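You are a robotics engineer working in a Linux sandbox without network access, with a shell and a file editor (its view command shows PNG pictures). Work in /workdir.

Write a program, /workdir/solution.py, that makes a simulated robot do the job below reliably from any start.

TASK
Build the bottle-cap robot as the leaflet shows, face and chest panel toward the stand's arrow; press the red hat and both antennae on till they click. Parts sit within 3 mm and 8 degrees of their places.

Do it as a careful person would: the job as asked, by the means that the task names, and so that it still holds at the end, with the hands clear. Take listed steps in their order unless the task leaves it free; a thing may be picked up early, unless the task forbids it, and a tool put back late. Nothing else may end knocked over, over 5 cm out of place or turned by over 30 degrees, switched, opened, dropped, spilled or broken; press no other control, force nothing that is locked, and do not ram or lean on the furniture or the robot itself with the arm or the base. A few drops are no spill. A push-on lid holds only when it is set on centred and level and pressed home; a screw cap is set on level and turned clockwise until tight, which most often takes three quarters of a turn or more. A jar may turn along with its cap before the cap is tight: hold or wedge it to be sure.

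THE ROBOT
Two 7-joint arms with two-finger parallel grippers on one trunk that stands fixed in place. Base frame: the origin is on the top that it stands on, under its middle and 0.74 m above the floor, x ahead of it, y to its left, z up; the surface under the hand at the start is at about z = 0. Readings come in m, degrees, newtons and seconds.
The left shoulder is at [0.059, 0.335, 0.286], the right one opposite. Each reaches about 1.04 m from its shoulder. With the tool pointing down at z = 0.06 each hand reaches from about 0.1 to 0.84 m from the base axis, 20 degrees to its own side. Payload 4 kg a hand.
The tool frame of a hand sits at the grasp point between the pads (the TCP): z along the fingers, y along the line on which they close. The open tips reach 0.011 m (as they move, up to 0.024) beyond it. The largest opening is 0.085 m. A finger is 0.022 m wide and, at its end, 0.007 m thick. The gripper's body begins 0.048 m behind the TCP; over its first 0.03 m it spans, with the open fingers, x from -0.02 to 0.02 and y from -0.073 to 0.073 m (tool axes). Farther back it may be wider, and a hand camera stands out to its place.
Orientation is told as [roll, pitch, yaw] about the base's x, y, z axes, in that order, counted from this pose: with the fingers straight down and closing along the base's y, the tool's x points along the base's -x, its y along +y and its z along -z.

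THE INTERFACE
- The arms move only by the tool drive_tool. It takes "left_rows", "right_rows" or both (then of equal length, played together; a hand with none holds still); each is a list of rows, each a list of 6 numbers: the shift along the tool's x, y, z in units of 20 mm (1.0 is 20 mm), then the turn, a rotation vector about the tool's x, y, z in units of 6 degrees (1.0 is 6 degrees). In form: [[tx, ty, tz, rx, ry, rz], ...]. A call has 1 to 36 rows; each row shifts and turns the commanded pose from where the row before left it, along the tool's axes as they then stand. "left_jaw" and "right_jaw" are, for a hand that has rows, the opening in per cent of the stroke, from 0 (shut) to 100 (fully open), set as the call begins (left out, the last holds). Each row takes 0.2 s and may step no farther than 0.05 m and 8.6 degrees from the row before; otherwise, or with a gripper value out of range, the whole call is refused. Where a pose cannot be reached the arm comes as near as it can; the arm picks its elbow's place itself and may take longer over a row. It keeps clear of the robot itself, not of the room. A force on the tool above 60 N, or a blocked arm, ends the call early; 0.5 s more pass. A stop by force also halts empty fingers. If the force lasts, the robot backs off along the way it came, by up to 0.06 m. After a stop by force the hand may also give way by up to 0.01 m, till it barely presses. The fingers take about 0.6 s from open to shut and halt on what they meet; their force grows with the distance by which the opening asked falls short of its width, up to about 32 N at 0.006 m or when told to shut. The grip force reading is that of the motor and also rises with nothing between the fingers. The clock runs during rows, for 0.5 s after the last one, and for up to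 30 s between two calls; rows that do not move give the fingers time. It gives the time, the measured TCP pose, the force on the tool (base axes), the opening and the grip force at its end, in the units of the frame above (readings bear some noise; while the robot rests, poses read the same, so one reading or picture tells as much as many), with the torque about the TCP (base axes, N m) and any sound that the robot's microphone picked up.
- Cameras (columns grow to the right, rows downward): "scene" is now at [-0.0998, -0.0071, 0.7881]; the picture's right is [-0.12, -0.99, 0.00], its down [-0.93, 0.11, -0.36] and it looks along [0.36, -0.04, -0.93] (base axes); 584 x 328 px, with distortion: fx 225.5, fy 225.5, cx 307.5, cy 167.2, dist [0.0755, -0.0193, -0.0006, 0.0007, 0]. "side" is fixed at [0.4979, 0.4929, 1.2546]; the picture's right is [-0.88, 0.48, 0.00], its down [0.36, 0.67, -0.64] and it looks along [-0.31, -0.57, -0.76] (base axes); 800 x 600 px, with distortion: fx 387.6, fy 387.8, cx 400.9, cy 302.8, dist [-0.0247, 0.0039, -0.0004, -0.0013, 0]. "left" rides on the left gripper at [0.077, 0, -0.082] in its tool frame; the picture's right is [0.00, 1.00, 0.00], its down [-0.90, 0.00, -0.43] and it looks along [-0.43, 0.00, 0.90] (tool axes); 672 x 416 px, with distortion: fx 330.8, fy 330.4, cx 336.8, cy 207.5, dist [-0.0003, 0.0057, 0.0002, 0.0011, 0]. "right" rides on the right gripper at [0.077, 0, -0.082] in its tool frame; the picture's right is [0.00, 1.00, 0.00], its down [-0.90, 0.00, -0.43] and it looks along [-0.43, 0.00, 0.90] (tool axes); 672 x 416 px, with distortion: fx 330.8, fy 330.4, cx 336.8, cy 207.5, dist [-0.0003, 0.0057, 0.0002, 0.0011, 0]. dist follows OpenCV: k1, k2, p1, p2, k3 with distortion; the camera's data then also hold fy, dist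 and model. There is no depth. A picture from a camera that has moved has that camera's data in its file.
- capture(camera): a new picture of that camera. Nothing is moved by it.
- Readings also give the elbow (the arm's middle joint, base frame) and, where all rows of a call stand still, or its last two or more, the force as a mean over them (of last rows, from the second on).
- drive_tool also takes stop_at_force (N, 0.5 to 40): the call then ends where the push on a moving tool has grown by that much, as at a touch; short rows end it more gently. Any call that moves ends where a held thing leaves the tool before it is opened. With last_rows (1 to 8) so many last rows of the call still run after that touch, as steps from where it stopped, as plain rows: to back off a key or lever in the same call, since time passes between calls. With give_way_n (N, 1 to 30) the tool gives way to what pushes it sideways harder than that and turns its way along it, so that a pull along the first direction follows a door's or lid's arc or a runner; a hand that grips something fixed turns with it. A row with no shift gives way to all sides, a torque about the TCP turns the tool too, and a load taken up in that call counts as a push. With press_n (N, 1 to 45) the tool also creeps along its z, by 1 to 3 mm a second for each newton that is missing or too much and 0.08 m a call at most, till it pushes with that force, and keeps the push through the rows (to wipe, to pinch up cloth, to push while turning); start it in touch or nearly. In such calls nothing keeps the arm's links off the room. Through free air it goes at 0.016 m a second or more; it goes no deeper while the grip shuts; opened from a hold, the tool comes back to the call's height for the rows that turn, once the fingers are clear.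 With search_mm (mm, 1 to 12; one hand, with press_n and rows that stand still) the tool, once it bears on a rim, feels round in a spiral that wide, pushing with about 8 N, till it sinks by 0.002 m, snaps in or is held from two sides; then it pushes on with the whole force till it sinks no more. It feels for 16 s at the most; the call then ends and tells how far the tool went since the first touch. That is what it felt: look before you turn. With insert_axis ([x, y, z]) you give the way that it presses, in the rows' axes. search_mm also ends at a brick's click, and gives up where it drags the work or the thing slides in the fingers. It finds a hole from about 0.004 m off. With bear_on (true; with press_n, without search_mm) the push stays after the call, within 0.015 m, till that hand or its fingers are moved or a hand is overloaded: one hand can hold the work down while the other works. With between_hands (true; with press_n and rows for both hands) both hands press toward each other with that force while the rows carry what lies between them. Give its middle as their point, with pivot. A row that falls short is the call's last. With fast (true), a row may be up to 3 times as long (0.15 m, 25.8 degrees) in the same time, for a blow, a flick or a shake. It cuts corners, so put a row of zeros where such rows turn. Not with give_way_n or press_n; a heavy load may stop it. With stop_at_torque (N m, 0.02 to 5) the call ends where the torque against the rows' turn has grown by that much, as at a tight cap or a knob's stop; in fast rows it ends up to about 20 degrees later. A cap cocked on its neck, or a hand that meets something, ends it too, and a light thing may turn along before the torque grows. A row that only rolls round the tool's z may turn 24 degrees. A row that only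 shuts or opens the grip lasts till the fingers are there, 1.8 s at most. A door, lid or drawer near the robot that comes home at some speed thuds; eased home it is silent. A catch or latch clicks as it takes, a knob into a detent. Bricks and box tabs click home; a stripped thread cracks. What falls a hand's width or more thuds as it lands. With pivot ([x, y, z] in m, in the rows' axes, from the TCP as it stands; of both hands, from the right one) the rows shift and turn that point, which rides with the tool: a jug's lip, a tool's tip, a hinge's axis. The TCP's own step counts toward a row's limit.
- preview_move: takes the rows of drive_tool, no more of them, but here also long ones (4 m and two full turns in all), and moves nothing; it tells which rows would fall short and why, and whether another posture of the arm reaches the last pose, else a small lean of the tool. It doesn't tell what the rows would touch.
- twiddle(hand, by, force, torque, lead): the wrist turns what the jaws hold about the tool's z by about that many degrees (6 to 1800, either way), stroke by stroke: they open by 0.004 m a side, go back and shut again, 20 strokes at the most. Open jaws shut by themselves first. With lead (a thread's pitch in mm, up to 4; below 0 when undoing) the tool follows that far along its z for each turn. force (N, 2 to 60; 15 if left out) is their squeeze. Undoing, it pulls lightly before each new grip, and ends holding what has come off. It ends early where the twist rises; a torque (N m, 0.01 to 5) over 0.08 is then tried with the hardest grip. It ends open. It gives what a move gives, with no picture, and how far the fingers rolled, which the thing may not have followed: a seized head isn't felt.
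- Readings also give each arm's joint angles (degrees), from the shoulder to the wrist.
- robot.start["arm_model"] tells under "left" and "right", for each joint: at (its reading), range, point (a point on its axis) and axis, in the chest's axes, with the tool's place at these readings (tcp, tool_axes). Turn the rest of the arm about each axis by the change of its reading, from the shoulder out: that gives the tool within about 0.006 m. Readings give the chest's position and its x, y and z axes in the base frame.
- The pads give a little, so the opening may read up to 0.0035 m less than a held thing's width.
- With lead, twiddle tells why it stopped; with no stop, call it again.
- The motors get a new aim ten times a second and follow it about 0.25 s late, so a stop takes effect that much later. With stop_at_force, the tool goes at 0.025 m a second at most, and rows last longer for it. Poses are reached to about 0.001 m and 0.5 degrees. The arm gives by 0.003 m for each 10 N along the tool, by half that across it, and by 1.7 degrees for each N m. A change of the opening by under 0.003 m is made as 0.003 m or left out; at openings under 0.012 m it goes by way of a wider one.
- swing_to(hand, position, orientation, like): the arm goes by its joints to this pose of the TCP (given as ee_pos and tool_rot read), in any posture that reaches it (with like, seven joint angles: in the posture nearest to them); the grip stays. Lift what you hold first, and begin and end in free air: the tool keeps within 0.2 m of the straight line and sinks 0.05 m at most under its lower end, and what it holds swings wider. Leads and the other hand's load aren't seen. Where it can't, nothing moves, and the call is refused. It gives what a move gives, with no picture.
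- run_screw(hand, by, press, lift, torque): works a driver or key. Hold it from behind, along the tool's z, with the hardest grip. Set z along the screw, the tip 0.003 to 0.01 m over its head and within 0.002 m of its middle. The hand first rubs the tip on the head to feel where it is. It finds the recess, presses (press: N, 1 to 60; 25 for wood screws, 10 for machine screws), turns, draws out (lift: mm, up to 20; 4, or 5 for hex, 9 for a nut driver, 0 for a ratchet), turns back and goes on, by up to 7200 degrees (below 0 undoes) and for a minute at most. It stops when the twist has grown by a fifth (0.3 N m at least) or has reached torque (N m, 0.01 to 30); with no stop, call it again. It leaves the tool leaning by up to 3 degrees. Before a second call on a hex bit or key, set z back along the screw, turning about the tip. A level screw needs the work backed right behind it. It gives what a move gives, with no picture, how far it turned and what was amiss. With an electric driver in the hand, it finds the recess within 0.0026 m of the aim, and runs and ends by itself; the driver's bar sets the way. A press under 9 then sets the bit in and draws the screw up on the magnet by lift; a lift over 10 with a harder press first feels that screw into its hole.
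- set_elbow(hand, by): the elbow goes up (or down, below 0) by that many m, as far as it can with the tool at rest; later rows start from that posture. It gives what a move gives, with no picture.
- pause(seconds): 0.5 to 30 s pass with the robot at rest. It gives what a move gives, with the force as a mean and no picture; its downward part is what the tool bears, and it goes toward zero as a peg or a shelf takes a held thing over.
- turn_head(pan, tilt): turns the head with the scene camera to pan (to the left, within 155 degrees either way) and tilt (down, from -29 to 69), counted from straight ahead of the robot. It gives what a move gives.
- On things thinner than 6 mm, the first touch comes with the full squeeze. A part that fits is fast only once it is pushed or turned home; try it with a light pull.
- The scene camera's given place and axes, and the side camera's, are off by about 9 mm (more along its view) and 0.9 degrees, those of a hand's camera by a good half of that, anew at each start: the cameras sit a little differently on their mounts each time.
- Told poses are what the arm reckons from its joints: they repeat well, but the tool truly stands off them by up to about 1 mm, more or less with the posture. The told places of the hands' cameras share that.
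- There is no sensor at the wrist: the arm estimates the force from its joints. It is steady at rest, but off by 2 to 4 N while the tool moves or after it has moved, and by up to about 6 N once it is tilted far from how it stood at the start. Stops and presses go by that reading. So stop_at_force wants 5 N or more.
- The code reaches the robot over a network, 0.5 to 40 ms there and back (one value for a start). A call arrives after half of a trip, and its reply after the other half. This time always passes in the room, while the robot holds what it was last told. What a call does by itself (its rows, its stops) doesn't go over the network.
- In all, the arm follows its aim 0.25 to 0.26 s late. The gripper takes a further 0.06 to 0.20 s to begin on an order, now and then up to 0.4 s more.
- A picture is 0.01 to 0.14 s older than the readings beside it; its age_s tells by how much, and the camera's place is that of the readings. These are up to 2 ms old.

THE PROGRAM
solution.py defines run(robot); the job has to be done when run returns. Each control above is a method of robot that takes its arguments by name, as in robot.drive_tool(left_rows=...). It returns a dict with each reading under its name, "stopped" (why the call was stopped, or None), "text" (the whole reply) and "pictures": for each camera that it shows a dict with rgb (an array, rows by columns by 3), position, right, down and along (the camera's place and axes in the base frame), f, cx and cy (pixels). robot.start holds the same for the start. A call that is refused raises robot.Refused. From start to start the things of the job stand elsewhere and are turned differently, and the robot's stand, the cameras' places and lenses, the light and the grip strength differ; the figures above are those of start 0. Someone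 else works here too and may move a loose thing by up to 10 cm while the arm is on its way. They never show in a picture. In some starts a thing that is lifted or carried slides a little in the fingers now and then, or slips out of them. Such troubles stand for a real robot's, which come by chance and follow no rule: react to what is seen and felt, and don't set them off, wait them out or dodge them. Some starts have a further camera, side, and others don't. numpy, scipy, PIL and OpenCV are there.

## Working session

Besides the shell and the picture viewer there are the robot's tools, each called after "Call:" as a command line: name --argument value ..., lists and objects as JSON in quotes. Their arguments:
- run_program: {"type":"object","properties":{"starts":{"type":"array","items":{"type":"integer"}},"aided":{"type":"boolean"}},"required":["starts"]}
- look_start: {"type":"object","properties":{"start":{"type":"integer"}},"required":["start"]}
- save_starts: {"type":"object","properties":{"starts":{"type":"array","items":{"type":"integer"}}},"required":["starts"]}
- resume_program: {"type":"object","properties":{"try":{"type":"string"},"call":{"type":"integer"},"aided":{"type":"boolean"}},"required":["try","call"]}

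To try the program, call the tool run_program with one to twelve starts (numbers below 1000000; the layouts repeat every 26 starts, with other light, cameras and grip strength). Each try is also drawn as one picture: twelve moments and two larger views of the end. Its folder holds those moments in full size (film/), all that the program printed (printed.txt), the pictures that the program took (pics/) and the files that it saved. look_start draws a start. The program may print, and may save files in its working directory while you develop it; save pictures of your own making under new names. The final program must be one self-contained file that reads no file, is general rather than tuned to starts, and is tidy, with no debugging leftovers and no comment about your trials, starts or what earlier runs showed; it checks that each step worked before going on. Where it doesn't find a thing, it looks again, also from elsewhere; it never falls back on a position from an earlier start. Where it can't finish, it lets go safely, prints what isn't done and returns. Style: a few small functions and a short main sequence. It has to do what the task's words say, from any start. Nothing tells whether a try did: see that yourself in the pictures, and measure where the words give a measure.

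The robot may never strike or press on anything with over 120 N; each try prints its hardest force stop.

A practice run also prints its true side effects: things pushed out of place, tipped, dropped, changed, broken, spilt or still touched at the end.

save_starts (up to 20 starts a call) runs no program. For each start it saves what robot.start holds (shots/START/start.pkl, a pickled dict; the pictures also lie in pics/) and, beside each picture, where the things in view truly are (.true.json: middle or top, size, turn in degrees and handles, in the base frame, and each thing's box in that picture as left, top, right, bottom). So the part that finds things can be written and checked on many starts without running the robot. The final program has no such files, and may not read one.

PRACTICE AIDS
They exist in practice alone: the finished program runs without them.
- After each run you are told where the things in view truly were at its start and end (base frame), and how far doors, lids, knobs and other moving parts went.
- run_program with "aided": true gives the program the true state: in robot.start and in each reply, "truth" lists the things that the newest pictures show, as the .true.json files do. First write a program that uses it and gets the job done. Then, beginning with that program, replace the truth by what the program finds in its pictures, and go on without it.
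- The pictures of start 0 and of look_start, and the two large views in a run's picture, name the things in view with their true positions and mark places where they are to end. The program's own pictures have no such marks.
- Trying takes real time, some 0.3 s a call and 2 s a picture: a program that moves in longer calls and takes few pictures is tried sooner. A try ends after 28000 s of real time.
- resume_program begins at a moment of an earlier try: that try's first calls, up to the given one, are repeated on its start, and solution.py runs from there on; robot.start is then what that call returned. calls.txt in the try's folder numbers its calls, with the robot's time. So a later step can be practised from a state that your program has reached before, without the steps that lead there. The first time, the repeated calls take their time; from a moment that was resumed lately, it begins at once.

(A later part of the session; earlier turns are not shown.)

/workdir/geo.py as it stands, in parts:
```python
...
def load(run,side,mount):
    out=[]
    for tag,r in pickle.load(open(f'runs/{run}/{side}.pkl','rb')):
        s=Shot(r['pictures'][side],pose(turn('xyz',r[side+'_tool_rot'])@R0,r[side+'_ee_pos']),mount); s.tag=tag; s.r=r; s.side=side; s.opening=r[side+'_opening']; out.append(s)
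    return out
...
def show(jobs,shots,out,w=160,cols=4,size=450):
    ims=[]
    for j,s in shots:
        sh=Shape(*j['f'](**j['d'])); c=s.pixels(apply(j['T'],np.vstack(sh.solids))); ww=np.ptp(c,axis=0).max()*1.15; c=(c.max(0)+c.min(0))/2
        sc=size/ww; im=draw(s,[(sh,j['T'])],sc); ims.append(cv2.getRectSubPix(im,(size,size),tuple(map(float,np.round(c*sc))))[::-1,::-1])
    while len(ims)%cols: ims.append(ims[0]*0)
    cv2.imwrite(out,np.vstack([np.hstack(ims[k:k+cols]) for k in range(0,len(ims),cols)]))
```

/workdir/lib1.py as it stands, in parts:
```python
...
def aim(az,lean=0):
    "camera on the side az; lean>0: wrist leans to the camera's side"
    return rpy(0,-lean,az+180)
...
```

View /workdir/v/a.png

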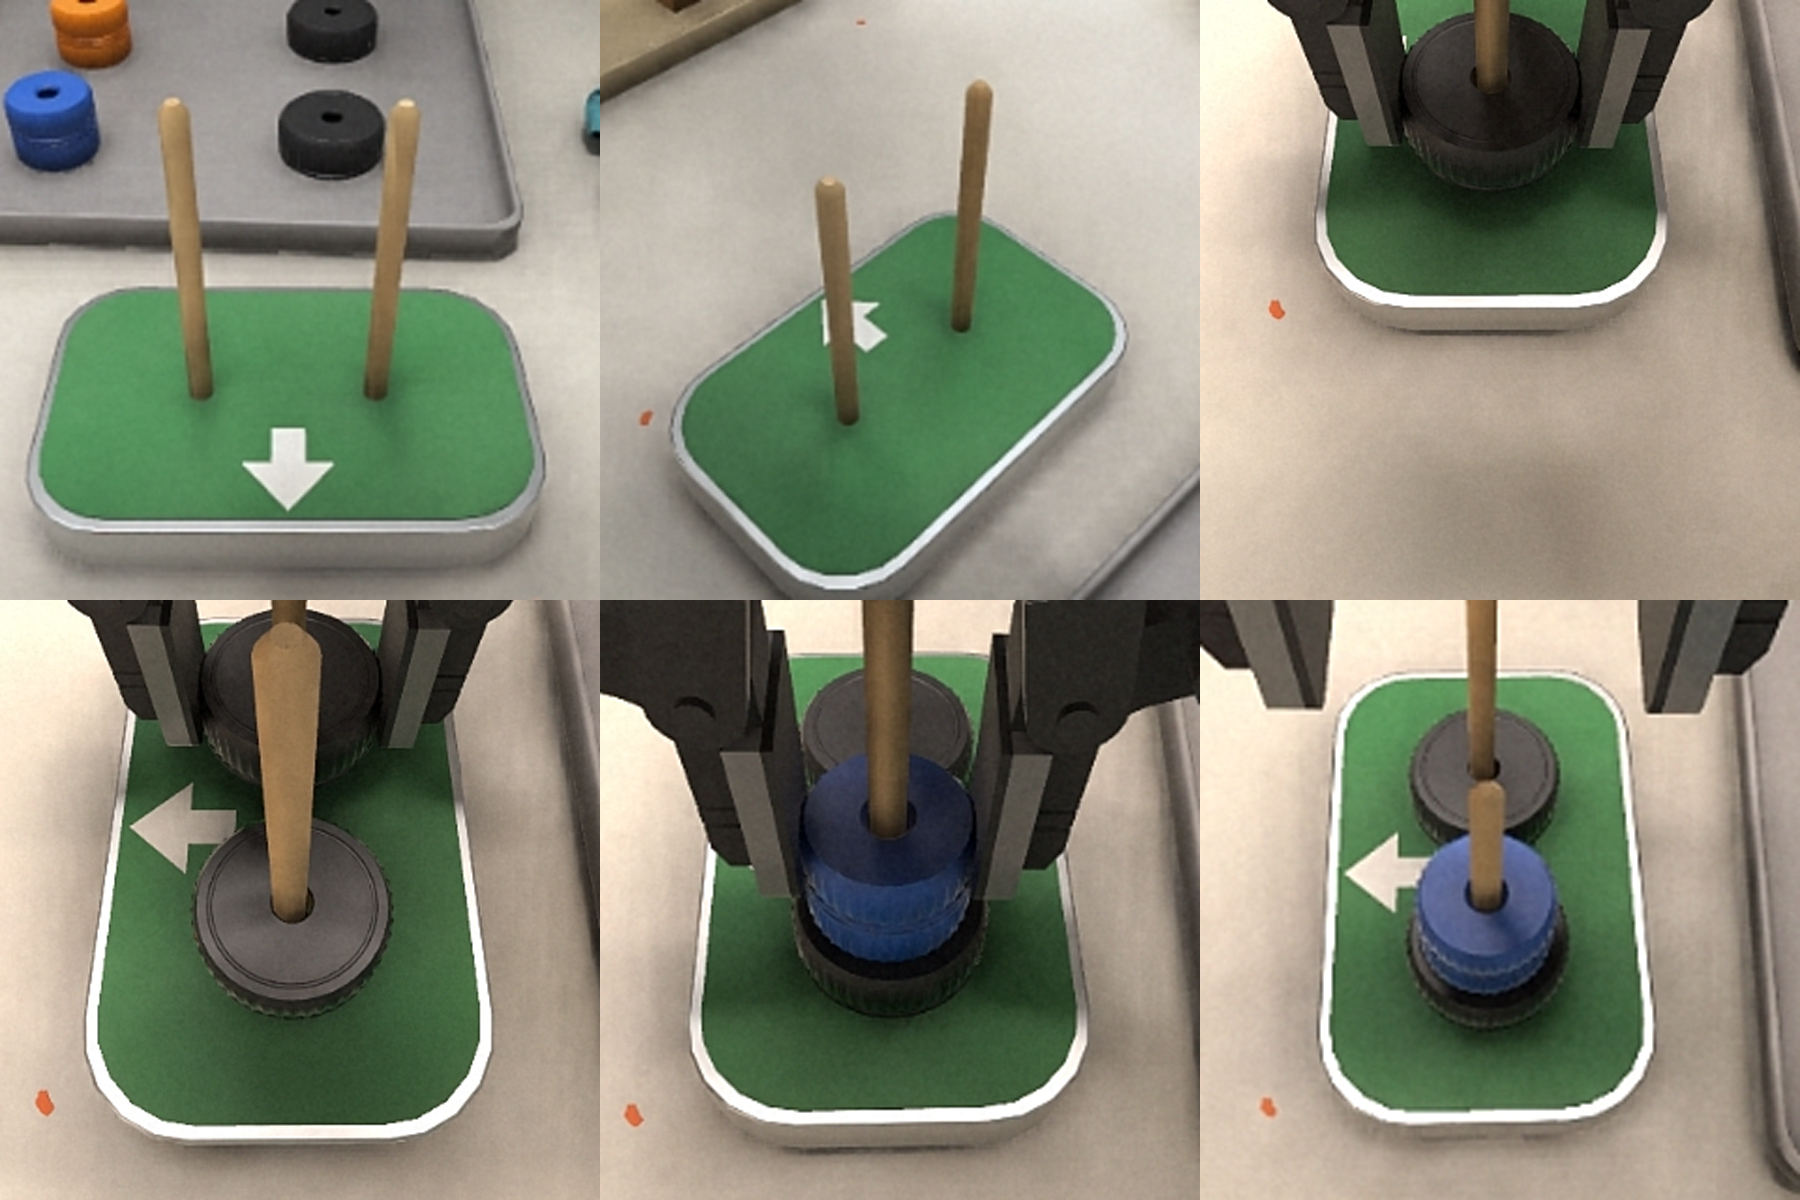

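```bash
mkdir -p /workdir/src && cd /workdir/src && cat > a_geometry.py <<'EOF'
"""Builds the bottle-cap robot on its stand, in the order of the leaflet.

Things are found by fitting their outlines to the pictures of the hand cameras. Each part is
measured in the fingers, together with its seat, just before it goes on, and looked at afterwards.
Lengths are in mm and angles in degrees; a pose is a 4 x 4 matrix in the base frame.
"""
import copy
from collections import namedtuple
from dataclasses import dataclass
from functools import lru_cache
from itertools import product

import cv2
import numpy as np
from numpy.linalg import inv, norm
from scipy.spatial import ConvexHull
from scipy.spatial.transform import Rotation


class Snag(Exception):
    """An attempt went wrong; the step may be tried again."""


# ---------------------------------------------------------------- geometry

def shift(x=0, y=0, z=0):
    pose = np.eye(4)
    pose[:3, 3] = x, y, z
    return pose


def turn(axes, angles):
    pose = np.eye(4)
    pose[:3, :3] = Rotation.from_euler(axes, angles, degrees=True).as_matrix()
    return pose


def twist(change):
    """The pose for a small shift and a rotation vector, six numbers in all."""
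    pose = shift(*change[:3])
    pose[:3, :3] = cv2.Rodrigues(np.radians(change[3:]))[0]
    return pose


def apply(pose, points):
    return np.asarray(points) @ pose[:3, :3].T + pose[:3, 3]


def raised(pose, height):
    return shift(z=height) @ pose


def between(a, b):
    """The rotation vector that turns pose a into pose b, in a's axes."""
    return Rotation.from_matrix(a[:3, :3].T @ b[:3, :3]).as_rotvec(degrees=True)


def unit(vectors):
    return vectors / np.maximum(norm(vectors, axis=-1, keepdims=True), 1e-12)


def ramp(value, zero, one):
    return np.clip((value - zero) / (one - zero), 0, 1)


def lathe(*profile, x=0, y=0, sides=24):
    """Corners of a round solid from (radius, height) pairs."""
    angles = np.arange(sides) * 2 * np.pi / sides
    ring = np.c_[np.cos(angles), np.sin(angles)] * 2 / (1 + np.cos(np.pi / sides))
    return np.vstack([np.c_[ring * radius + (x, y), np.full(sides, z)] for radius, z in profile])


def slab(width, depth, bottom, top, corner=0, x=0, y=0):
    """Corners of a box whose upright edges may be rounded."""
    arc = np.radians(np.linspace(0, 90, 7))
    quarter = np.c_[width / 2 - corner + corner * np.cos(arc), depth / 2 - corner + corner * np.sin(arc)]
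    return np.array([[x + a * u, y + b * v, z] for (u, v), a, b, z in product(quarter, (1, -1), (1, -1), (bottom, top))])


def mark(outline, z):
    """A flat mark or hole, seen only from above."""
    outline = np.asarray(outline, float)[:, :2]
    return np.vstack([np.c_[outline, np.full(len(outline), z + 0.02)], [*outline.mean(0), z + 0.1]])


def disc(radius, z, x=0, y=0):
    return mark(lathe((radius, 0), x=x, y=y, sides=16), z)


def dowel(bottom, top, x=0):
    return lathe((3, bottom), (3, top - 3), (1.8, top - 0.4), x=x, sides=12)


def edge_samples(hull, pitch):
    """Rows of point, direction, the normals of both faces and length, along a hull's edges."""
    normals = hull.equations[:, :3]
    for face, (triangle, neighbours) in enumerate(zip(hull.simplices, hull.neighbors)):
        for corner, other in enumerate(neighbours):
            if other > face and normals[face] @ normals[other] < 1 - 1e-7:
                a, b = hull.points[np.delete(triangle, corner)]
                count = max(1, round(norm(b - a) / pitch))
                for part in (np.arange(count) + 0.5) / count:
                    yield [*(a + part * (b - a)), *unit(b - a), *normals[face], *normals[other], norm(b - a) / count]


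class Shape:
    """A rigid form made of (colour, corners) convex solids; those of colour None aren't looked for."""

    def __init__(self, *solids, pitch=2.5):
        hulls = [ConvexHull(corners) for _, corners in solids]
        planes = [np.unique(hull.equations.round(6), axis=0) for hull in hulls]
        self.planes = np.vstack(planes)
        self.first_plane = np.cumsum([0] + [len(p) for p in planes[:-1]])
        edges = [np.array(list(edge_samples(hull, pitch))) for hull in hulls]
        counts = [len(e) for e in edges]
        self.points, self.along, self.face_a, self.face_b, self.length = np.split(np.vstack(edges), [3, 6, 9, 12], axis=1)
        self.colour = np.repeat([colour or '' for colour, _ in solids], counts)
        self.inside = 0.8 * self.points + 0.2 * np.repeat([e[:, :3].mean(0) for e in edges], counts, axis=0)
        self.corners = np.vstack([hull.points[hull.vertices] for hull in hulls])
        skin = np.vstack([self.corners, self.points])
        self.skin = skin[np.unique(np.round(skin / 2), axis=0, return_index=True)[1]]
        self.low, self.high = self.corners.min(0), self.corners.max(0)
        self.middle, self.radius = (self.low + self.high) / 2, norm(self.high - self.low) / 2

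    def distance(self, points, far):
        """The least distance of points from the shape (below 0 inside it), but at most far."""
        points = points[((points > self.low - far) & (points < self.high + far)).all(1)]
        if not len(points):
            return far
        over = points @ self.planes[:, :3].T + self.planes[:, 3]
        return min(far, np.maximum.reduceat(over, self.first_plane, axis=1).min())

    def hides(self, eye, points, grow):
        """Which of the points the shape, grown by so much, hides from the eye."""
        rate = (points - eye) @ self.planes[:, :3].T + 1e-12
        crossing = (grow - self.planes[:, :3] @ eye - self.planes[:, 3]) / rate
        enter = np.maximum.reduceat(np.where(rate < 0, crossing, 0), self.first_plane, axis=1)
        leave = np.minimum.reduceat(np.where(rate > 0, crossing, 1), self.first_plane, axis=1)
        return (np.minimum(leave, 1) - np.maximum(enter, 0) > 0.004).any(1)

    def outline(self, eye):
        """The edge samples that the eye sees, and which of them lie on a silhouette."""
        a, b = (((eye - self.points) * face).sum(1) > 0 for face in (self.face_a, self.face_b))
        sharp = (self.face_a * self.face_b).sum(1) < 0.5
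        seen = np.flatnonzero(((a != b) | (a & sharp)) & (self.colour != ''))
        seen = seen[~self.hides(eye, self.points[seen], -0.03)]
        return seen, (a != b)[seen]


def gap(a, pose_a, b, pose_b, far=20):
    """The distance between two placed shapes, but at most far."""
    b_in_a = inv(pose_a) @ pose_b
    middle = apply(b_in_a, b.middle)
    if norm(middle - np.clip(middle, a.low, a.high)) > b.radius + far:
        return far
    return min(a.distance(apply(b_in_a, b.skin), far), b.distance(apply(inv(b_in_a), a.skin), far))


EOF
cat > b_parts.py <<'EOF'
# ---------------------------------------------------------------- the hand and the kit

def fingertip(opening):
    """How far the tips reach beyond the tool point."""
    return np.sqrt(54 ** 2 - (opening - 13) ** 2 / 4) - 29.8


@lru_cache(maxsize=None)
def hand_shape(opening):
    pad, tip = opening / 2, fingertip(opening)
    finger = [(pad, tip), (pad + 7, tip), (pad + 13, tip - 11), (pad + 15, tip - 40), (pad, tip - 40)]
    links = [(pad + 2, tip - 42), (pad + 20, tip - 38), (pad + 34, tip - 48), (50 + pad / 2, -58), (50 + pad / 2, -85), (8, -48), (8, -85)]
    solids = [np.array([[x, side * y, z] for x in (-half, half) for y, z in profile])
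              for half, profile in ((11, finger), (19, links)) for side in (1, -1)]
    palm, cable = slab(40, 70, -85, -48), slab(24, 40, -125, -75, x=-44)
    cameras = [slab(39, 46, -118, -72, x=81), slab(50, 96, -175, -118, x=58)]
    wrist = lathe((38, -78), (48, -160), (48, -360), sides=12)
    return Shape(*[(None, corners) for corners in (*solids, palm, cable, *cameras, wrist)], pitch=8)


Grip = namedtuple('Grip', 'pose width cost')   # the tool's pose in the part's frame


def grips(width, angle, tip_x, tip_z, cost):
    """The grips, camera to either side, with the tool tilted by angle from the part's downward axis."""
    tips = shift(tip_x, 0, tip_z) @ turn('y', -angle)
    return [Grip(tips @ turn('xz', (180, camera)) @ shift(z=-fingertip(width)), width, cost) for camera in (0, 180)]


def top_grips(width, lowest, angles=(0, 15, 25, 35)):
    """Grips from above, the fingers' lowest corner at the given height."""
    return [g for angle in angles for g in grips(width, angle, 0, lowest + 11 * np.sin(np.radians(angle)), angle / 20)]


def side_grips(width, height, bite, angles=(45, 60, 75, 90, 105, 120, 135), cost=0):
    """Grips for a lying part: a corner of the pads goes bite past its axis, the contact centred at height."""
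    found = []
    for angle in angles:
        slope = np.radians(min(angle, 180 - angle))
        corner = (min(bite * np.tan(slope), 22 * np.sin(slope)) - bite / np.tan(slope)) / 2
        along = (corner - 11 * np.sin(slope)) * (1 if angle <= 90 else -1)
        found += grips(width, angle, bite - 11 * np.cos(slope), height + along, cost + abs(angle - 45) / 60)
    return found


@dataclass(eq=False)
class Kind:
    name: str
    shape: Shape
    seeds: list    # (colour, middle, least and greatest area) of patches that give it away
    rests: list    # the poses in which it may lie on the table
    grips: list
    round: bool = True


@dataclass(eq=False)
class Thing:
    kind: Kind
    pose: np.ndarray

    @property
    def middle(self):
        return apply(self.pose, self.kind.shape.middle)


def lying(tilt, height):
    return shift(z=height) @ turn('y', tilt)


def cap(name, colour, radius, height, lowest):
    shape = Shape((colour, lathe((radius - 0.8, 0), (radius, 1), (radius, height - 1.3), (radius - 1, height - 0.2))),
                  ('hole', disc(3.75, height - 0.2)))
    return Kind(name, shape, [(colour, (0, 0, height / 2), radius ** 2, 8 * radius ** 2)], [shift(), lying(90, radius)],
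                top_grips(2 * radius, lowest) + side_grips(2 * radius, height / 2, 9, cost=1))


def facing(corners):
    """A mark put on the front (-y) of a part."""
    return apply(turn('x', 90), corners)


STAND = Kind('stand', Shape(
    (None, slab(124, 80, 0, 15.6, 21.5)), ('green', slab(119.2, 74.9, 16.1, 16.2, 19.5)),
    ('wood', dowel(16.2, 102, -22.1)), ('wood', dowel(16.2, 102, 22.1)),
    ('white', mark([(-4.1, -12), (4.1, -12), (4.1, -22.1), (-4.1, -22.1)], 16.2)),
    ('white', mark([(-11.4, -22.1), (11.4, -22.1), (0, -35.5)], 16.2))),
    [('green', (0, 0, 16), 2500, 11000)], [shift()], [], round=False)
TRAY = Kind('tray', Shape(
    ('wood', slab(306, 216, 0, 0.1, 12)),
    *[(None, slab(306, 4, 0, 14, y=y)) for y in (-106, 106)], *[(None, slab(4, 216, 0, 14, x=x)) for x in (-151, 151)],
    *[('wood', slab(side, side, 4, top, x=x, y=-55)) for x, side, top in ((-115, 23.3, 28), (-55, 23.3, 28), (0, 15.7, 15.7), (50.5, 15.7, 15.7))],
    pitch=4), [('wood', (0, 0, 4), 30000, 80000)], [shift()], [], round=False)
WIDE_CAP = cap('wide cap', 'black', 19, 14, 4)
BLUE_LEG = cap('blue leg piece', 'blue', 15, 24, 9)
ORANGE_LEG = cap('orange leg piece', 'orange', 15, 24, 9)
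NECK = cap('neck cap', 'purple', 15, 12, 2.5)
BODY = Kind('body', Shape(
    ('yellow', np.vstack([slab(70, 36.2, 0, 60, 1.5), slab(75, 41.2, 2.5, 57.5, 4)])),
    ('wood', slab(132.2, 21.8, 60, 65)), ('wood', dowel(65, 127)),
    ('hole', disc(6.9, 65, -53.2)), ('hole', disc(6.9, 65, 53.2)),
    ('black', facing(mark(slab(59, 44.2, 0, 1, 4, y=28.4), 20.6)))),
    [('yellow', (0, 0, 35), 700, 7000)], [shift()],
    grips(42, 0, 26, 45, 0) + grips(42, 15, -14, 45, 0.3) + grips(42, 30, -14, 45, 1.5), round=False)
HEAD = Kind('head', Shape(
    ('white', slab(60.2, 42, 0, 40)), ('hole', disc(3.75, 40)), ('hole', disc(2.75, 40, -22.1)), ('hole', disc(2.75, 40, 22.1)),
    ('blue', facing(disc(8.2, 21, -12.5, 20.3))), ('blue', facing(disc(8.2, 21, 12.5, 20.3)))),
    [('white', (0, 0, 30), 1500, 6000), ('blue', (-12.5, -21, 20.3), 15, 250)], [shift()], top_grips(42, 19), round=False)
HAT = Kind('hat', Shape(('red', lathe((11, 0), (8.1, 16.2), (6.9, 17.7)))),
           [('red', (0, 0, 8), 150, 800)], [shift(), lying(100, 10.8)], top_grips(20.5, 2.5) + side_grips(20, 8, 6, cost=1))
ARM = Kind('arm', Shape(
    ('red', lathe((2.6, 0), (3.6, 1), (5.5, 7.7), (6.05, 15.4))), ('white', lathe((6.05, 15.4), (6.05, 50.2))),
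    ('red', lathe((14, 50.2), (14, 61), (13, 62)))),
    [('red', (0, 0, 56), 200, 1200)], [shift(), lying(79.5, 4), lying(105, 29)],
    top_grips(28, 52) + side_grips(28, 56, 8, (30, 45, 60, 75, 90, 105, 120, 135)))
ANTENNA = Kind('antenna', Shape(
    ('wood', lathe((1.3, 0), (2.1, 1.5), (2.1, 8.5), sides=12)), ('green', lathe((5.8, 8.5), (5.8, 24.6), (2.9, 30.7))),
    ('red', lathe(*[(5.85 * np.sin(a), 35.8 + 5.85 * np.cos(a)) for a in np.linspace(0.15, np.pi - 0.15, 8)], sides=16))),
    [('green', (0, 0, 18), 60, 450)], [lying(90, 5.8), lying(112, 14), lying(68, 0)],
    side_grips(11.6, 21.5, 4.8, (45,)) + side_grips(11.6, 19, 4.8, cost=0.5))

# A part's seat is given in the frame of its base. It slides there from the height entry and is
# let go one of drops above the seat.
Step = namedtuple('Step', 'kind base seat entry drops clicks')
DOWELS, ARM_HOLES = (-22.1, 22.1), (-53.2, 53.2)
STEPS = [
    *[Step(WIDE_CAP, STAND, shift(x, 0, 18), 102, (8, 12, 16, 22), False) for x in DOWELS],
    *[Step(BLUE_LEG, STAND, shift(x, 0, 32), 102, (0.5, 6, 14), False) for x in DOWELS],
    *[Step(ORANGE_LEG, STAND, shift(x, 0, 56), 102, (0.5, 6, 14), False) for x in DOWELS],
    Step(BODY, STAND, shift(z=80), 102, (0,), False),
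    *[Step(ARM, BODY, shift(x, 0, 14.8), 65, (0.5, 4, 9, 15, 22), False) for x in ARM_HOLES],
    Step(NECK, BODY, shift(z=65), 127, (0.5, 4, 10), False),
    Step(HEAD, BODY, shift(z=77), 127, (0,), False),
    Step(HAT, HEAD, shift(z=40), 50, (1.5, 3), True),
    *[Step(ANTENNA, HEAD, shift(x, 0, 31.5), 40, (1.5, 3, 4.5), True) for x in DOWELS],
]


EOF
cat > c_vision.py <<'EOF'
# ---------------------------------------------------------------- seeing

HUES = {'red': (0, 12, 0.5), 'orange': (25, 10, 0.55), 'yellow': (46, 8, 0.6), 'green': (125, 28, 0.3),
        'blue': (221, 14, 0.45), 'purple': (277, 20, 0.33), 'wood': (34, 14, 0.22)}   # hue, its spread, least saturation
Edges = namedtuple('Edges', 'points found normal offset weight size')


def colour_cast(rgb):
    """The colour of the bright, dull surfaces in a picture, at unit brightness."""
    smooth = cv2.blur(rgb.astype(np.float32), (5, 5))
    _, saturation, value = cv2.split(cv2.cvtColor(smooth, cv2.COLOR_RGB2HSV))
    bright = (value >= np.percentile(value, 45)) & (value <= max(245, np.percentile(value, 55)))
    white = np.median(smooth[bright & (saturation <= np.median(saturation[bright]))], axis=0)
    return white / white.max()


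def sample(image, pixels):
    pixels = pixels.astype(np.float32)
    return cv2.remap(image, pixels[..., 0], pixels[..., 1], cv2.INTER_LINEAR, borderMode=cv2.BORDER_CONSTANT)


class Shot:
    """A picture of a hand camera, free of distortion and colour cast."""

    def __init__(self, picture, arm):
        self.arm, self.tool, self.hand = arm, arm.tool, hand_shape(round(arm.opening))
        self.focal, self.centre = np.array([picture['f'], picture['fy']]), np.array([picture['cx'], picture['cy']])
        lens = np.array([[picture['f'], 0, picture['cx']], [0, picture['fy'], picture['cy']], [0, 0, 1]])
        self.size = picture['rgb'].shape[1::-1]
        grid = cv2.initUndistortRectifyMap(lens, np.array(picture['dist'], float), None, lens, self.size, cv2.CV_32FC1)
        rgb = cv2.remap(picture['rgb'].astype(np.float32), *grid, cv2.INTER_CUBIC, borderMode=cv2.BORDER_REPLICATE)
        rgb /= np.median(arm.casts, axis=0).astype(np.float32)
        self.rgb = rgb / np.float32(np.percentile(rgb.max(2), 75))
        self.hsv = cv2.split(cv2.cvtColor(np.maximum(cv2.GaussianBlur(self.rgb, (0, 0), 0.7), 0.004), cv2.COLOR_RGB2HSV))
        self.maps = {}
        self.held = [(arm.held.kind.shape, arm.tool @ arm.held.pose, 2)] if arm.held else []

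    @property
    def camera(self):
        return self.tool @ self.arm.mount

    def in_hand(self):
        """The same picture, with the tool's frame for the world's."""
        shot = copy.copy(self)
        shot.tool, shot.held = np.eye(4), []
        return shot

    def pixels(self, points, camera=None):
        seen = apply(inv(self.camera if camera is None else camera), points)
        return seen[..., :2] / np.maximum(seen[..., 2:], 1) * self.focal + self.centre

    def map(self, colour):
        """How much each pixel looks like the colour, from 0 to 1."""
        if colour not in self.maps:
            hue, saturation, value = self.hsv
            if colour in HUES:
                middle, spread, least = HUES[colour]
                like = ramp(abs((hue - middle + 180) % 360 - 180), spread + 6, spread - 2) * ramp(saturation, least - 0.12, least + 0.03)
            elif colour == 'white':
                like = ramp(saturation, 0.28, 0.12) * ramp(value, 0.25, 0.45)
            else:
                like = ramp(value, 0.6, 0.35) if colour == 'black' else np.full_like(value, 0.5)
            self.maps[colour] = like
        return self.maps[colour]

    def shows(self, points, others):
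        """Which points lie in the picture, hidden neither by the hand nor by the other things."""
        pixels, eye = self.pixels(points), self.camera[:3, 3]
        free = ((pixels > 3) & (pixels < np.subtract(self.size, 4))).all(1)
        for shape, pose, grow in [(self.hand, self.tool, 1.5), *self.held, *[(t.kind.shape, t.pose, 0.5) for t in others]]:
            rays, middle = unit(points - eye), apply(pose, shape.middle) - eye
            near = free & (middle @ middle - (rays @ middle) ** 2 < (shape.radius + grow) ** 2)
            if near.any():
                back = inv(pose)
                free[near] = ~shape.hides(apply(back, eye), apply(back, points[near]), grow)
        return free


def find_edges(shape, pose, shot, reach, others):
    """Looks across the expected outline, up to reach pixels, for the picture's edges."""
    index, rim = shape.outline(apply(inv(pose), shot.camera[:3, 3]))
    shown = shot.shows(apply(pose, shape.points[index]), others)
    index, rim = index[shown], rim[shown]
    if len(index) < 4:
        return None
    points = shape.points[index]
    at, ahead, out = (shot.pixels(apply(pose, points + 0.1 * way))
                      for way in (0, shape.along[index], unit(shape.face_a[index] + shape.face_b[index])))
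    tangent = unit(ahead - at)
    normal = tangent[:, ::-1] * (1, -1)
    normal *= np.where(((out - at) * normal).sum(1, keepdims=True) < 0, -1, 1)
    steps = np.arange(-reach - 2, reach + 2.1, 0.5)
    lines = at[:, None] + steps[:, None] * normal[:, None]
    profile = sum(sample(shot.rgb, lines + k * tangent[:, None]) for k in (-1, 0, 1)) / 3
    slope = norm(profile[:, 5:-3] - profile[:, 3:-5], axis=2)
    like = np.zeros(lines.shape[:2])
    for colour in set(shape.colour[index]):
        rows = shape.colour[index] == colour
        like[rows] = sample(shot.map(colour), lines[rows])
    fitting = (0.15 + like[:, :-8]) * np.where(rim[:, None], 1.25 - like[:, 8:], 0.25 + like[:, 8:])
    peak = np.pad((slope[:, 1:-1] >= slope[:, :-2]) & (slope[:, 1:-1] > slope[:, 2:]), ((0, 0), (1, 1)))
    merit = np.sqrt(slope) * fitting * peak * np.exp(-0.8 * (steps[4:-4] / reach) ** 2)
    rows, best = np.arange(len(index)), np.clip(merit.argmax(1), 1, merit.shape[1] - 2)
    before, top, after = (slope[rows, best + k] for k in (-1, 0, 1))
    offset = steps[4:-4][best] + 0.25 * np.clip((before - after) / np.minimum(before - 2 * top + after, -1e-9), -2, 2)
    weight = ramp(top, 0.015, 0.07) * ramp(fitting[rows, best], 0.1, 0.55) * peak[rows, best]
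    size = np.minimum(norm(ahead - at, axis=1) * shape.length[index, 0] * 10 / 3, 1) * np.where(rim, 1, 0.4)
    return Edges(points, at + offset[:, None] * normal, normal, offset, weight, size)


def misses(edges, pixels, reach):
    """Weighted distances of the pixels from the edges that were found."""
    trust = edges.weight * edges.size / (1 + (3 * edges.offset / reach) ** 2)
    return ((pixels - edges.found) * edges.normal).sum(1) * np.sqrt(trust)


def improve(misfit, guess):
    """One Gauss-Newton step."""
    now = misfit(guess)
    slopes = np.array([misfit(guess + step) - now for step in np.eye(len(guess)) * 1e-4]).T / 1e-4
    return guess - np.linalg.lstsq(slopes, now, rcond=None)[0]


def fit(shape, pose, shots, doubt, others=(), reaches=(8, 6, 4, 3, 2, 2)):
    """Moves a pose onto the pictures; doubt tells how far it may be off, along and about the world's axes."""
    middle = shift(*apply(pose, shape.middle))
    rest, change = inv(middle) @ pose, np.zeros(6)
    for reach in reaches:
        found = [(shot, find_edges(shape, pose, shot, reach, others)) for shot in shots]

        def misfit(x):
            trial = middle @ twist(x) @ rest
            return np.concatenate([x / doubt, *[misses(e, shot.pixels(apply(trial, e.points)), reach) for shot, e in found if e]])
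        change = improve(misfit, change)
        pose = middle @ twist(change) @ rest
    return pose


def support(shape, pose, shots, others=()):
    """For each picture, the lengths of outline that it bears out and that it should show."""
    found = [find_edges(shape, pose, shot, 3, others) for shot in shots]
    return np.array([(e.size @ (e.weight * np.exp(-(e.offset / 1.5) ** 2)), e.size.sum()) if e else (0, 0) for e in found])


def evidence(lengths):
    return (lengths[:, 0] - 0.3 * lengths[:, 1]).clip(-10).sum()


def confirmed(lengths, times=1):
    return ((lengths[:, 0] > 0.42 * lengths[:, 1]) & (lengths[:, 0] > 6)).sum() >= times


def doubt_at_rest(pose):
    """A thing that stands on the table is level; one that lies may lean on something."""
    return np.array([10, 10, 3, 0.3, 0.3, 15] if abs(pose[2, 2]) > 0.99 else [10, 10, 5, 12, 12, 20])


def patches(shot, colour, height, least, most):
    """Middles of the patches of a colour that have the right area if they lie at that height."""
    _, _, stats, middles = cv2.connectedComponentsWithStats((shot.map(colour) > 0.5).astype(np.uint8))
    for area, middle in zip(stats[1:, 4], middles[1:]):
        ray = shot.camera[:3, :3] @ [*(middle - shot.centre) / shot.focal, 1]
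        depth = (height - shot.camera[2, 3]) / min(ray[2], -1e-6)
        point = shot.camera[:3, 3] + depth * ray
        if least < area * depth ** 2 / shot.focal.prod() / norm(ray) < most and -80 < point[0] < 560 and abs(point[1]) < 800:
            yield point


def likeness(shape, poses, shot):
    """How well the colours of the picture agree with each of many poses."""
    total = 0
    for colour in set(shape.colour) - {'', 'hole'}:
        probes = shape.inside[shape.colour == colour]
        probes = probes[np.linspace(0, len(probes) - 1, 40).astype(int)]
        total += sample(shot.map(colour), shot.pixels(probes @ poses[:, :3, :3].transpose(0, 2, 1) + poses[:, None, :3, 3])).mean(1)
    return total


def guesses(kind, shot):
    """Rough poses of a kind of thing that a picture suggests."""
    for (colour, seed, least, most), rest in product(kind.seeds, kind.rests):
        seed = apply(rest, seed)
        upright = kind.round and abs(rest[2, 2]) > 0.99
        turned = np.array([turn('z', yaw) @ shift(-seed[0], -seed[1], 2) @ rest for yaw in range(0, 360, 360 if upright else 10)])
        slips = [0] if kind.round else np.linspace(-0.2, 0.2, 5) * kind.shape.radius
        for x, y, _ in patches(shot, colour, seed[2] + 2, least, most):
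            poses = np.concatenate([shift(x + dx, y + dy) @ turned for dx, dy in product(slips, slips)])
            best = poses[likeness(kind.shape, poses, shot).argmax()]
            yield best
            if not kind.round:
                yield best @ turn('z', 180)


def detect(kind, shots, others=(), times=2):
    """Things of a kind that at least so many pictures show, each with its evidence."""
    found = []
    for shot in shots:
        for pose in guesses(kind, shot):
            pose = fit(kind.shape, pose, [shot], doubt_at_rest(pose), others, (12, 8, 5, 3))
            known = any(norm(Thing(kind, pose).middle - t.middle) < 5 and norm(pose[:3, 1 + kind.round] - t.pose[:3, 1 + kind.round]) < 0.2
                        for _, t in found)
            if not known and confirmed(support(kind.shape, pose, [shot], others)):
                pose = fit(kind.shape, pose, shots, doubt_at_rest(pose), others)
                lengths = support(kind.shape, pose, shots, others)
                if confirmed(lengths, times):
                    found.append((evidence(lengths), Thing(kind, pose)))
    return sorted(found, key=lambda pair: -pair[0])


def calibrate(arm, sightings):
    """Finds how the camera really sits on the hand, from (picture, pose of the stand in it) pairs."""
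    stand, mount = sightings[-1][1], arm.mount
    found = [(shot, find_edges(STAND.shape, pose, shot, 2, ())) for shot, pose in sightings]
    doubt = np.array([10, 10, 10, 1, 1, 1] + [30, 30, 1e3, 0.1, 0.1, 10] + [0.4] * 3 * len(found))

    def misfit(x):
        pose = stand @ twist(x[6:12])
        views = [misses(e, shot.pixels(apply(pose, e.points), shift(*sway) @ shot.tool @ mount @ twist(x[:6])), 2)
                 for (shot, e), sway in zip(found, x[12:].reshape(-1, 3))]
        return np.concatenate([x / doubt, pose[2, :2] / 0.002, [pose[2, 3] / 0.1], *views])
    change = np.zeros(len(doubt))
    for _ in range(4):
        change = improve(misfit, change)
    arm.mount = mount @ twist(change[:6])
    return stand @ twist(change[6:12])


EOF
cat > d_arm.py <<'EOF'
# ---------------------------------------------------------------- one arm

LINKS = (0, 420.8, 0, 314.3, 0, 309.5, 0)
JOINT_LIMITS = np.array([168, 120, 168, 143, 168, 112, 168])
PARKED = np.array([0, -24, 0, 123, 0, -20, 0])
DOWN = turn('y', 180)


class Arm:
    """An arm with its gripper and camera. A held thing's pose is in the tool's frame."""

    def __init__(self, robot, side):
        self.robot, self.side = robot, side
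        self.signs = np.array([1, 1, -1, 1, -1, 1, -1]) if side == 'right' else np.array([-1, 1, 1, 1, 1, 1, 1])
        self.shoulder = np.array([60, -330 * self.signs[0], 285.7])
        self.held, self.width, self.clicked = None, 0, False
        self.read(robot.start)
        self.aim = self.tool
        picture = robot.start['pictures'][side]
        camera = shift(*1000 * np.array(picture['position']))
        camera[:3, :3] = Rotation.from_matrix(np.c_[picture['right'], picture['down'], picture['along']]).as_matrix()
        self.mount = inv(self.tool) @ camera
        self.casts = [colour_cast(picture['rgb'])]

    def read(self, reply):
        self.tool = shift(*1000 * np.array(reply[self.side + '_ee_pos'])) @ turn('xyz', reply[self.side + '_tool_rot']) @ DOWN
        self.joints = np.array(reply[self.side + '_joint angles'])
        self.opening = 1000 * reply[self.side + '_opening']
        self.load = reply[self.side + '_force'][2]
        self.clicked |= any(line.startswith('heard') and ('snap' in line or 'click' in line) for line in reply['text'].split('\n'))

    def frames(self, joints):
        """The poses at the end of each link; the last is the tool's."""
        frames = [shift(*self.shoulder)]
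        for axis, angle, length in zip('zyzyzyz', joints * self.signs + (0, 0, 0, 0, 0, 0, 180), LINKS):
            frames.append(frames[-1] @ turn(axis, angle) @ shift(z=length))
        return frames

    def solve(self, tool):
        """The joint angles for a tool pose, elbow up."""
        upper, fore, hand = LINKS[1::2]
        x, y, z = apply(tool, (0, 0, -hand)) - self.shoulder
        bend = np.arccos(np.clip((x * x + y * y + z * z - upper ** 2 - fore ** 2) / (2 * upper * fore), -1, 1))
        lift = np.arctan2(np.hypot(x, y), z) - np.arctan2(fore * np.sin(bend), upper + fore * np.cos(bend))
        bearing, lift, bend = np.degrees([np.arctan2(y, x), lift, bend])
        wrist = turn('ZY', (bearing, lift + bend)).T @ tool
        roll, pitch, spin = np.degrees([np.arctan2(wrist[1, 2], wrist[0, 2]), np.arccos(np.clip(wrist[2, 2], -1, 1)),
                                        np.arctan2(-wrist[2, 1], wrist[2, 0])])
        if abs(roll) > 120:
            roll, pitch, spin = roll % 360 - 180, -pitch, spin % 360 - 180
        return np.array([bearing, lift, 0, bend, roll, pitch, spin]) * self.signs

    def reaches(self, tool):
        joints = self.solve(tool)
        return (abs(joints) < JOINT_LIMITS).all() and joints[3] > 15 and abs(joints[5]) > 8

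    def settle(self, reply, aim):
        """Takes in a reply, and notices a held part that has gone."""
        self.read(reply)
        self.aim = self.tool if reply['stopped'] else aim
        if self.held and self.opening < self.width - 5:
            name, self.held = self.held.kind.name, None
            raise Snag(f'the {name} slipped out of the fingers')

    def swing(self, tool):
        """Goes by the joints; False if the robot won't."""
        try:
            reply = self.robot.swing_to(hand=self.side, position=(tool[:3, 3] / 1000).tolist(), like=self.solve(tool).tolist(),
                                        orientation=Rotation.from_matrix((tool @ DOWN)[:3, :3]).as_euler('xyz', degrees=True).tolist())
        except self.robot.Refused:
            return False
        self.settle(reply, tool)
        if norm(self.tool[:3, 3] - tool[:3, 3]) > 10:
            raise Snag(f'the {self.side} arm was held up')
        return True

    def push(self, tool, speed, **options):
        """Aims along a straight line at speed (mm/s); gives the distance by which the tool fell short."""
        way, rotation = tool[:3, 3] - self.aim[:3, 3], between(self.aim, tool)
        count = int(np.clip(np.ceil(max(norm(way) / (0.2 * speed), norm(rotation) / 6)), 1, 36))
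        rows = [[*(way @ (self.aim @ twist([0, 0, 0, *rotation * k / count]))[:3, :3] / count / 20).tolist(), *(rotation / count / 6).tolist()]
                for k in range(count)]
        self.settle(self.robot.drive_tool(**{self.side + '_rows': rows}, **options), tool)
        return norm(self.tool[:3, 3] - tool[:3, 3])

    def glide(self, tool, speed=120):
        """A straight move through free air."""
        for _ in range(3):
            if self.push(tool, speed) < 2.5:
                return
            self.aim = self.tool
        raise Snag(f'the {self.side} arm fell short')

    def jaws(self, opening):
        if opening:
            self.held = None
        reply = self.robot.drive_tool(**{self.side + '_rows': [[0] * 6] * 3, self.side + '_jaw': float(min(100, opening / 0.85))})
        self.settle(reply, self.aim)

    def look(self):
        self.settle(self.robot.pause(seconds=0.5), self.aim)
        picture = self.robot.capture(camera=self.side)['pictures'][self.side]
        if len(self.casts) < 9:
            self.casts.append(colour_cast(picture['rgb']))
        return Shot(picture, self)


EOF
cd /workdir && cat > dev.py <<'EOF'
"""offline helpers"""
import sys,glob,pickle,time,json,os,types
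import numpy as np,cv2
np.set_printoptions(suppress=True,precision=2,linewidth=200)
def source(): return ''.join(open(f).read() for f in sorted(glob.glob('/workdir/src/[a-y]_*.py')))
S=types.ModuleType('S'); sys.modules['S']=S
open('/tmp/S.py','w').write(source()); exec(compile(source(),'/tmp/S.py','exec'),S.__dict__)
globals().update({k:v for k,v in S.__dict__.items() if not k.startswith('__')})
class Fake:
    def __init__(s,start): s.start=start
def draw(shot,things,scale=1,colour=(255,255,0)):
    im=cv2.resize(np.clip(shot.rgb*190,0,255).astype(np.uint8),None,fx=scale,fy=scale,interpolation=cv2.INTER_CUBIC)[...,::-1].copy()
    for shape,T in things:
        i,rim=shape.outline(apply(inv(T),shot.camera[:3,3]))
        for u,v in (shot.pixels(apply(T,shape.points[i]))+.5)*scale-.5:
            if abs(u)<1e4 and abs(v)<1e4: cv2.circle(im,(int(round(u)),int(round(v))),1 if scale>2.5 else 0,colour,-1)
    return im
def zoom(shot,shape,T,size=450,pad=1.25):
    c=shot.pixels(apply(T,shape.corners)); ww=max(np.ptp(c,axis=0).max()*pad,40); c=(c.max(0)+c.min(0))/2; sc=size/ww
    return cv2.getRectSubPix(draw(shot,[(shape,T)],sc),(size,size),tuple(map(float,np.round(c*sc))))[::-1,::-1].copy()
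def sheet(ims,out,cols=3):
    ims=list(ims)
    while len(ims)%cols: ims.append(ims[0]*0)
    cv2.imwrite(out,np.vstack([np.hstack(ims[k:k+cols]) for k in range(0,len(ims),cols)]))
def tilt(T): return np.degrees(np.arccos(np.clip(T[2,2],-1,1)))
def brief(T,mid=(0,0,0)):
    v=T[:3,0] if T[2,2]>.9 else T[:3,2]
    return '%s yaw %.1f tilt %.1f'%(apply(T,mid).round(1),np.degrees(np.arctan2(v[1],v[0])),tilt(T))
KINDS=[STAND,TRAY,WIDE_CAP,BLUE_LEG,ORANGE_LEG,NECK,BODY,HEAD,HAT,ARM,ANTENNA]
TRUE={'robot stand':STAND,'wide bottle cap':WIDE_CAP,'blue leg piece':BLUE_LEG,'orange leg piece':ORANGE_LEG,'bottle cap':NECK,'robot body':BODY,'robot head':HEAD,'toothpaste cap':HAT,'robot arm':ARM,'antenna':ANTENNA}
EOF
cat > t1.py <<'EOF'
from dev import *
st=pickle.load(open('shots/0/start.pkl','rb'))
A=Arm(Fake(st),'right'); shots=[]
for tag,r in pickle.load(open('runs/007_start0/right.pkl','rb')):
    A.read(r); 
    if len(A.casts)<9: A.casts.append(colour_cast(r['pictures']['right']['rgb']))
    shots.append(Shot(r['pictures']['right'],A))
    if len(shots)<4: print(norm(A.frames(A.joints)[-1]-A.tool),A.solve(A.tool),A.joints)
print(np.array(A.casts))
t=time.time(); sg=[]
for s in shots[:6]:
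    d=detect(STAND,[s],times=1); print([(round(e),brief(x.pose)) for e,x in d]); sg.append((s,d[0][1].pose))
print(brief(calibrate(A,sg)),A.mount[:3,3],time.time()-t)
use=[shots[i] for i in (6,8,9,11,20)]
al=[]
for k in KINDS:
    t=time.time(); d=detect(k,use); print(k.name,round(time.time()-t,1))
    for e,x in d: l=support(k.shape,x.pose,use); print('    ',round(e),brief(x.pose,k.shape.middle),(l[:,0]/(l[:,1]+1e-9)),l[:,1].round()); al.append((k.shape,x.pose))
sheet([draw(s,al,1.3)[::-1,::-1] for s in use],'v/a.png',2)
EOF
python3 t1.py
```

```text
1.1365933070454062 [  61.55   35.91   -0.     82.88    7.41   74.89 -154.26] [  61.4   35.9    0.    82.9    7.4   74.9 -154.1]
1.0056550732191636 [  39.91   18.43   -0.    124.08  -32.41   28.63 -102.54] [  39.5   18.4   -0.2  124.1  -32.5   28.7 -102.2]
1.2731645060355568 [ 53.58  27.6   -0.    96.08   0.46  56.16 -53.93] [ 53.2  27.6  -0.3  96.1   0.6  56.1 -53.9]
[[1.   0.97 0.91]
 [1.   0.97 0.92]
 [1.   0.98 0.92]
 [1.   0.97 0.91]
 [1.   0.97 0.91]
 [1.   0.97 0.92]
 [1.   0.97 0.91]
 [1.   0.97 0.91]
 [1.   0.96 0.91]]
[]Traceback (most recent call last):
  File "/workdir/t1.py", line 12, in <module>
    d=detect(STAND,[s],times=1); print([(round(e),brief(x.pose)) for e,x in d]); sg.append((s,d[0][1].pose))
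                                                                                              ~^^^
IndexError: list index out of range
```

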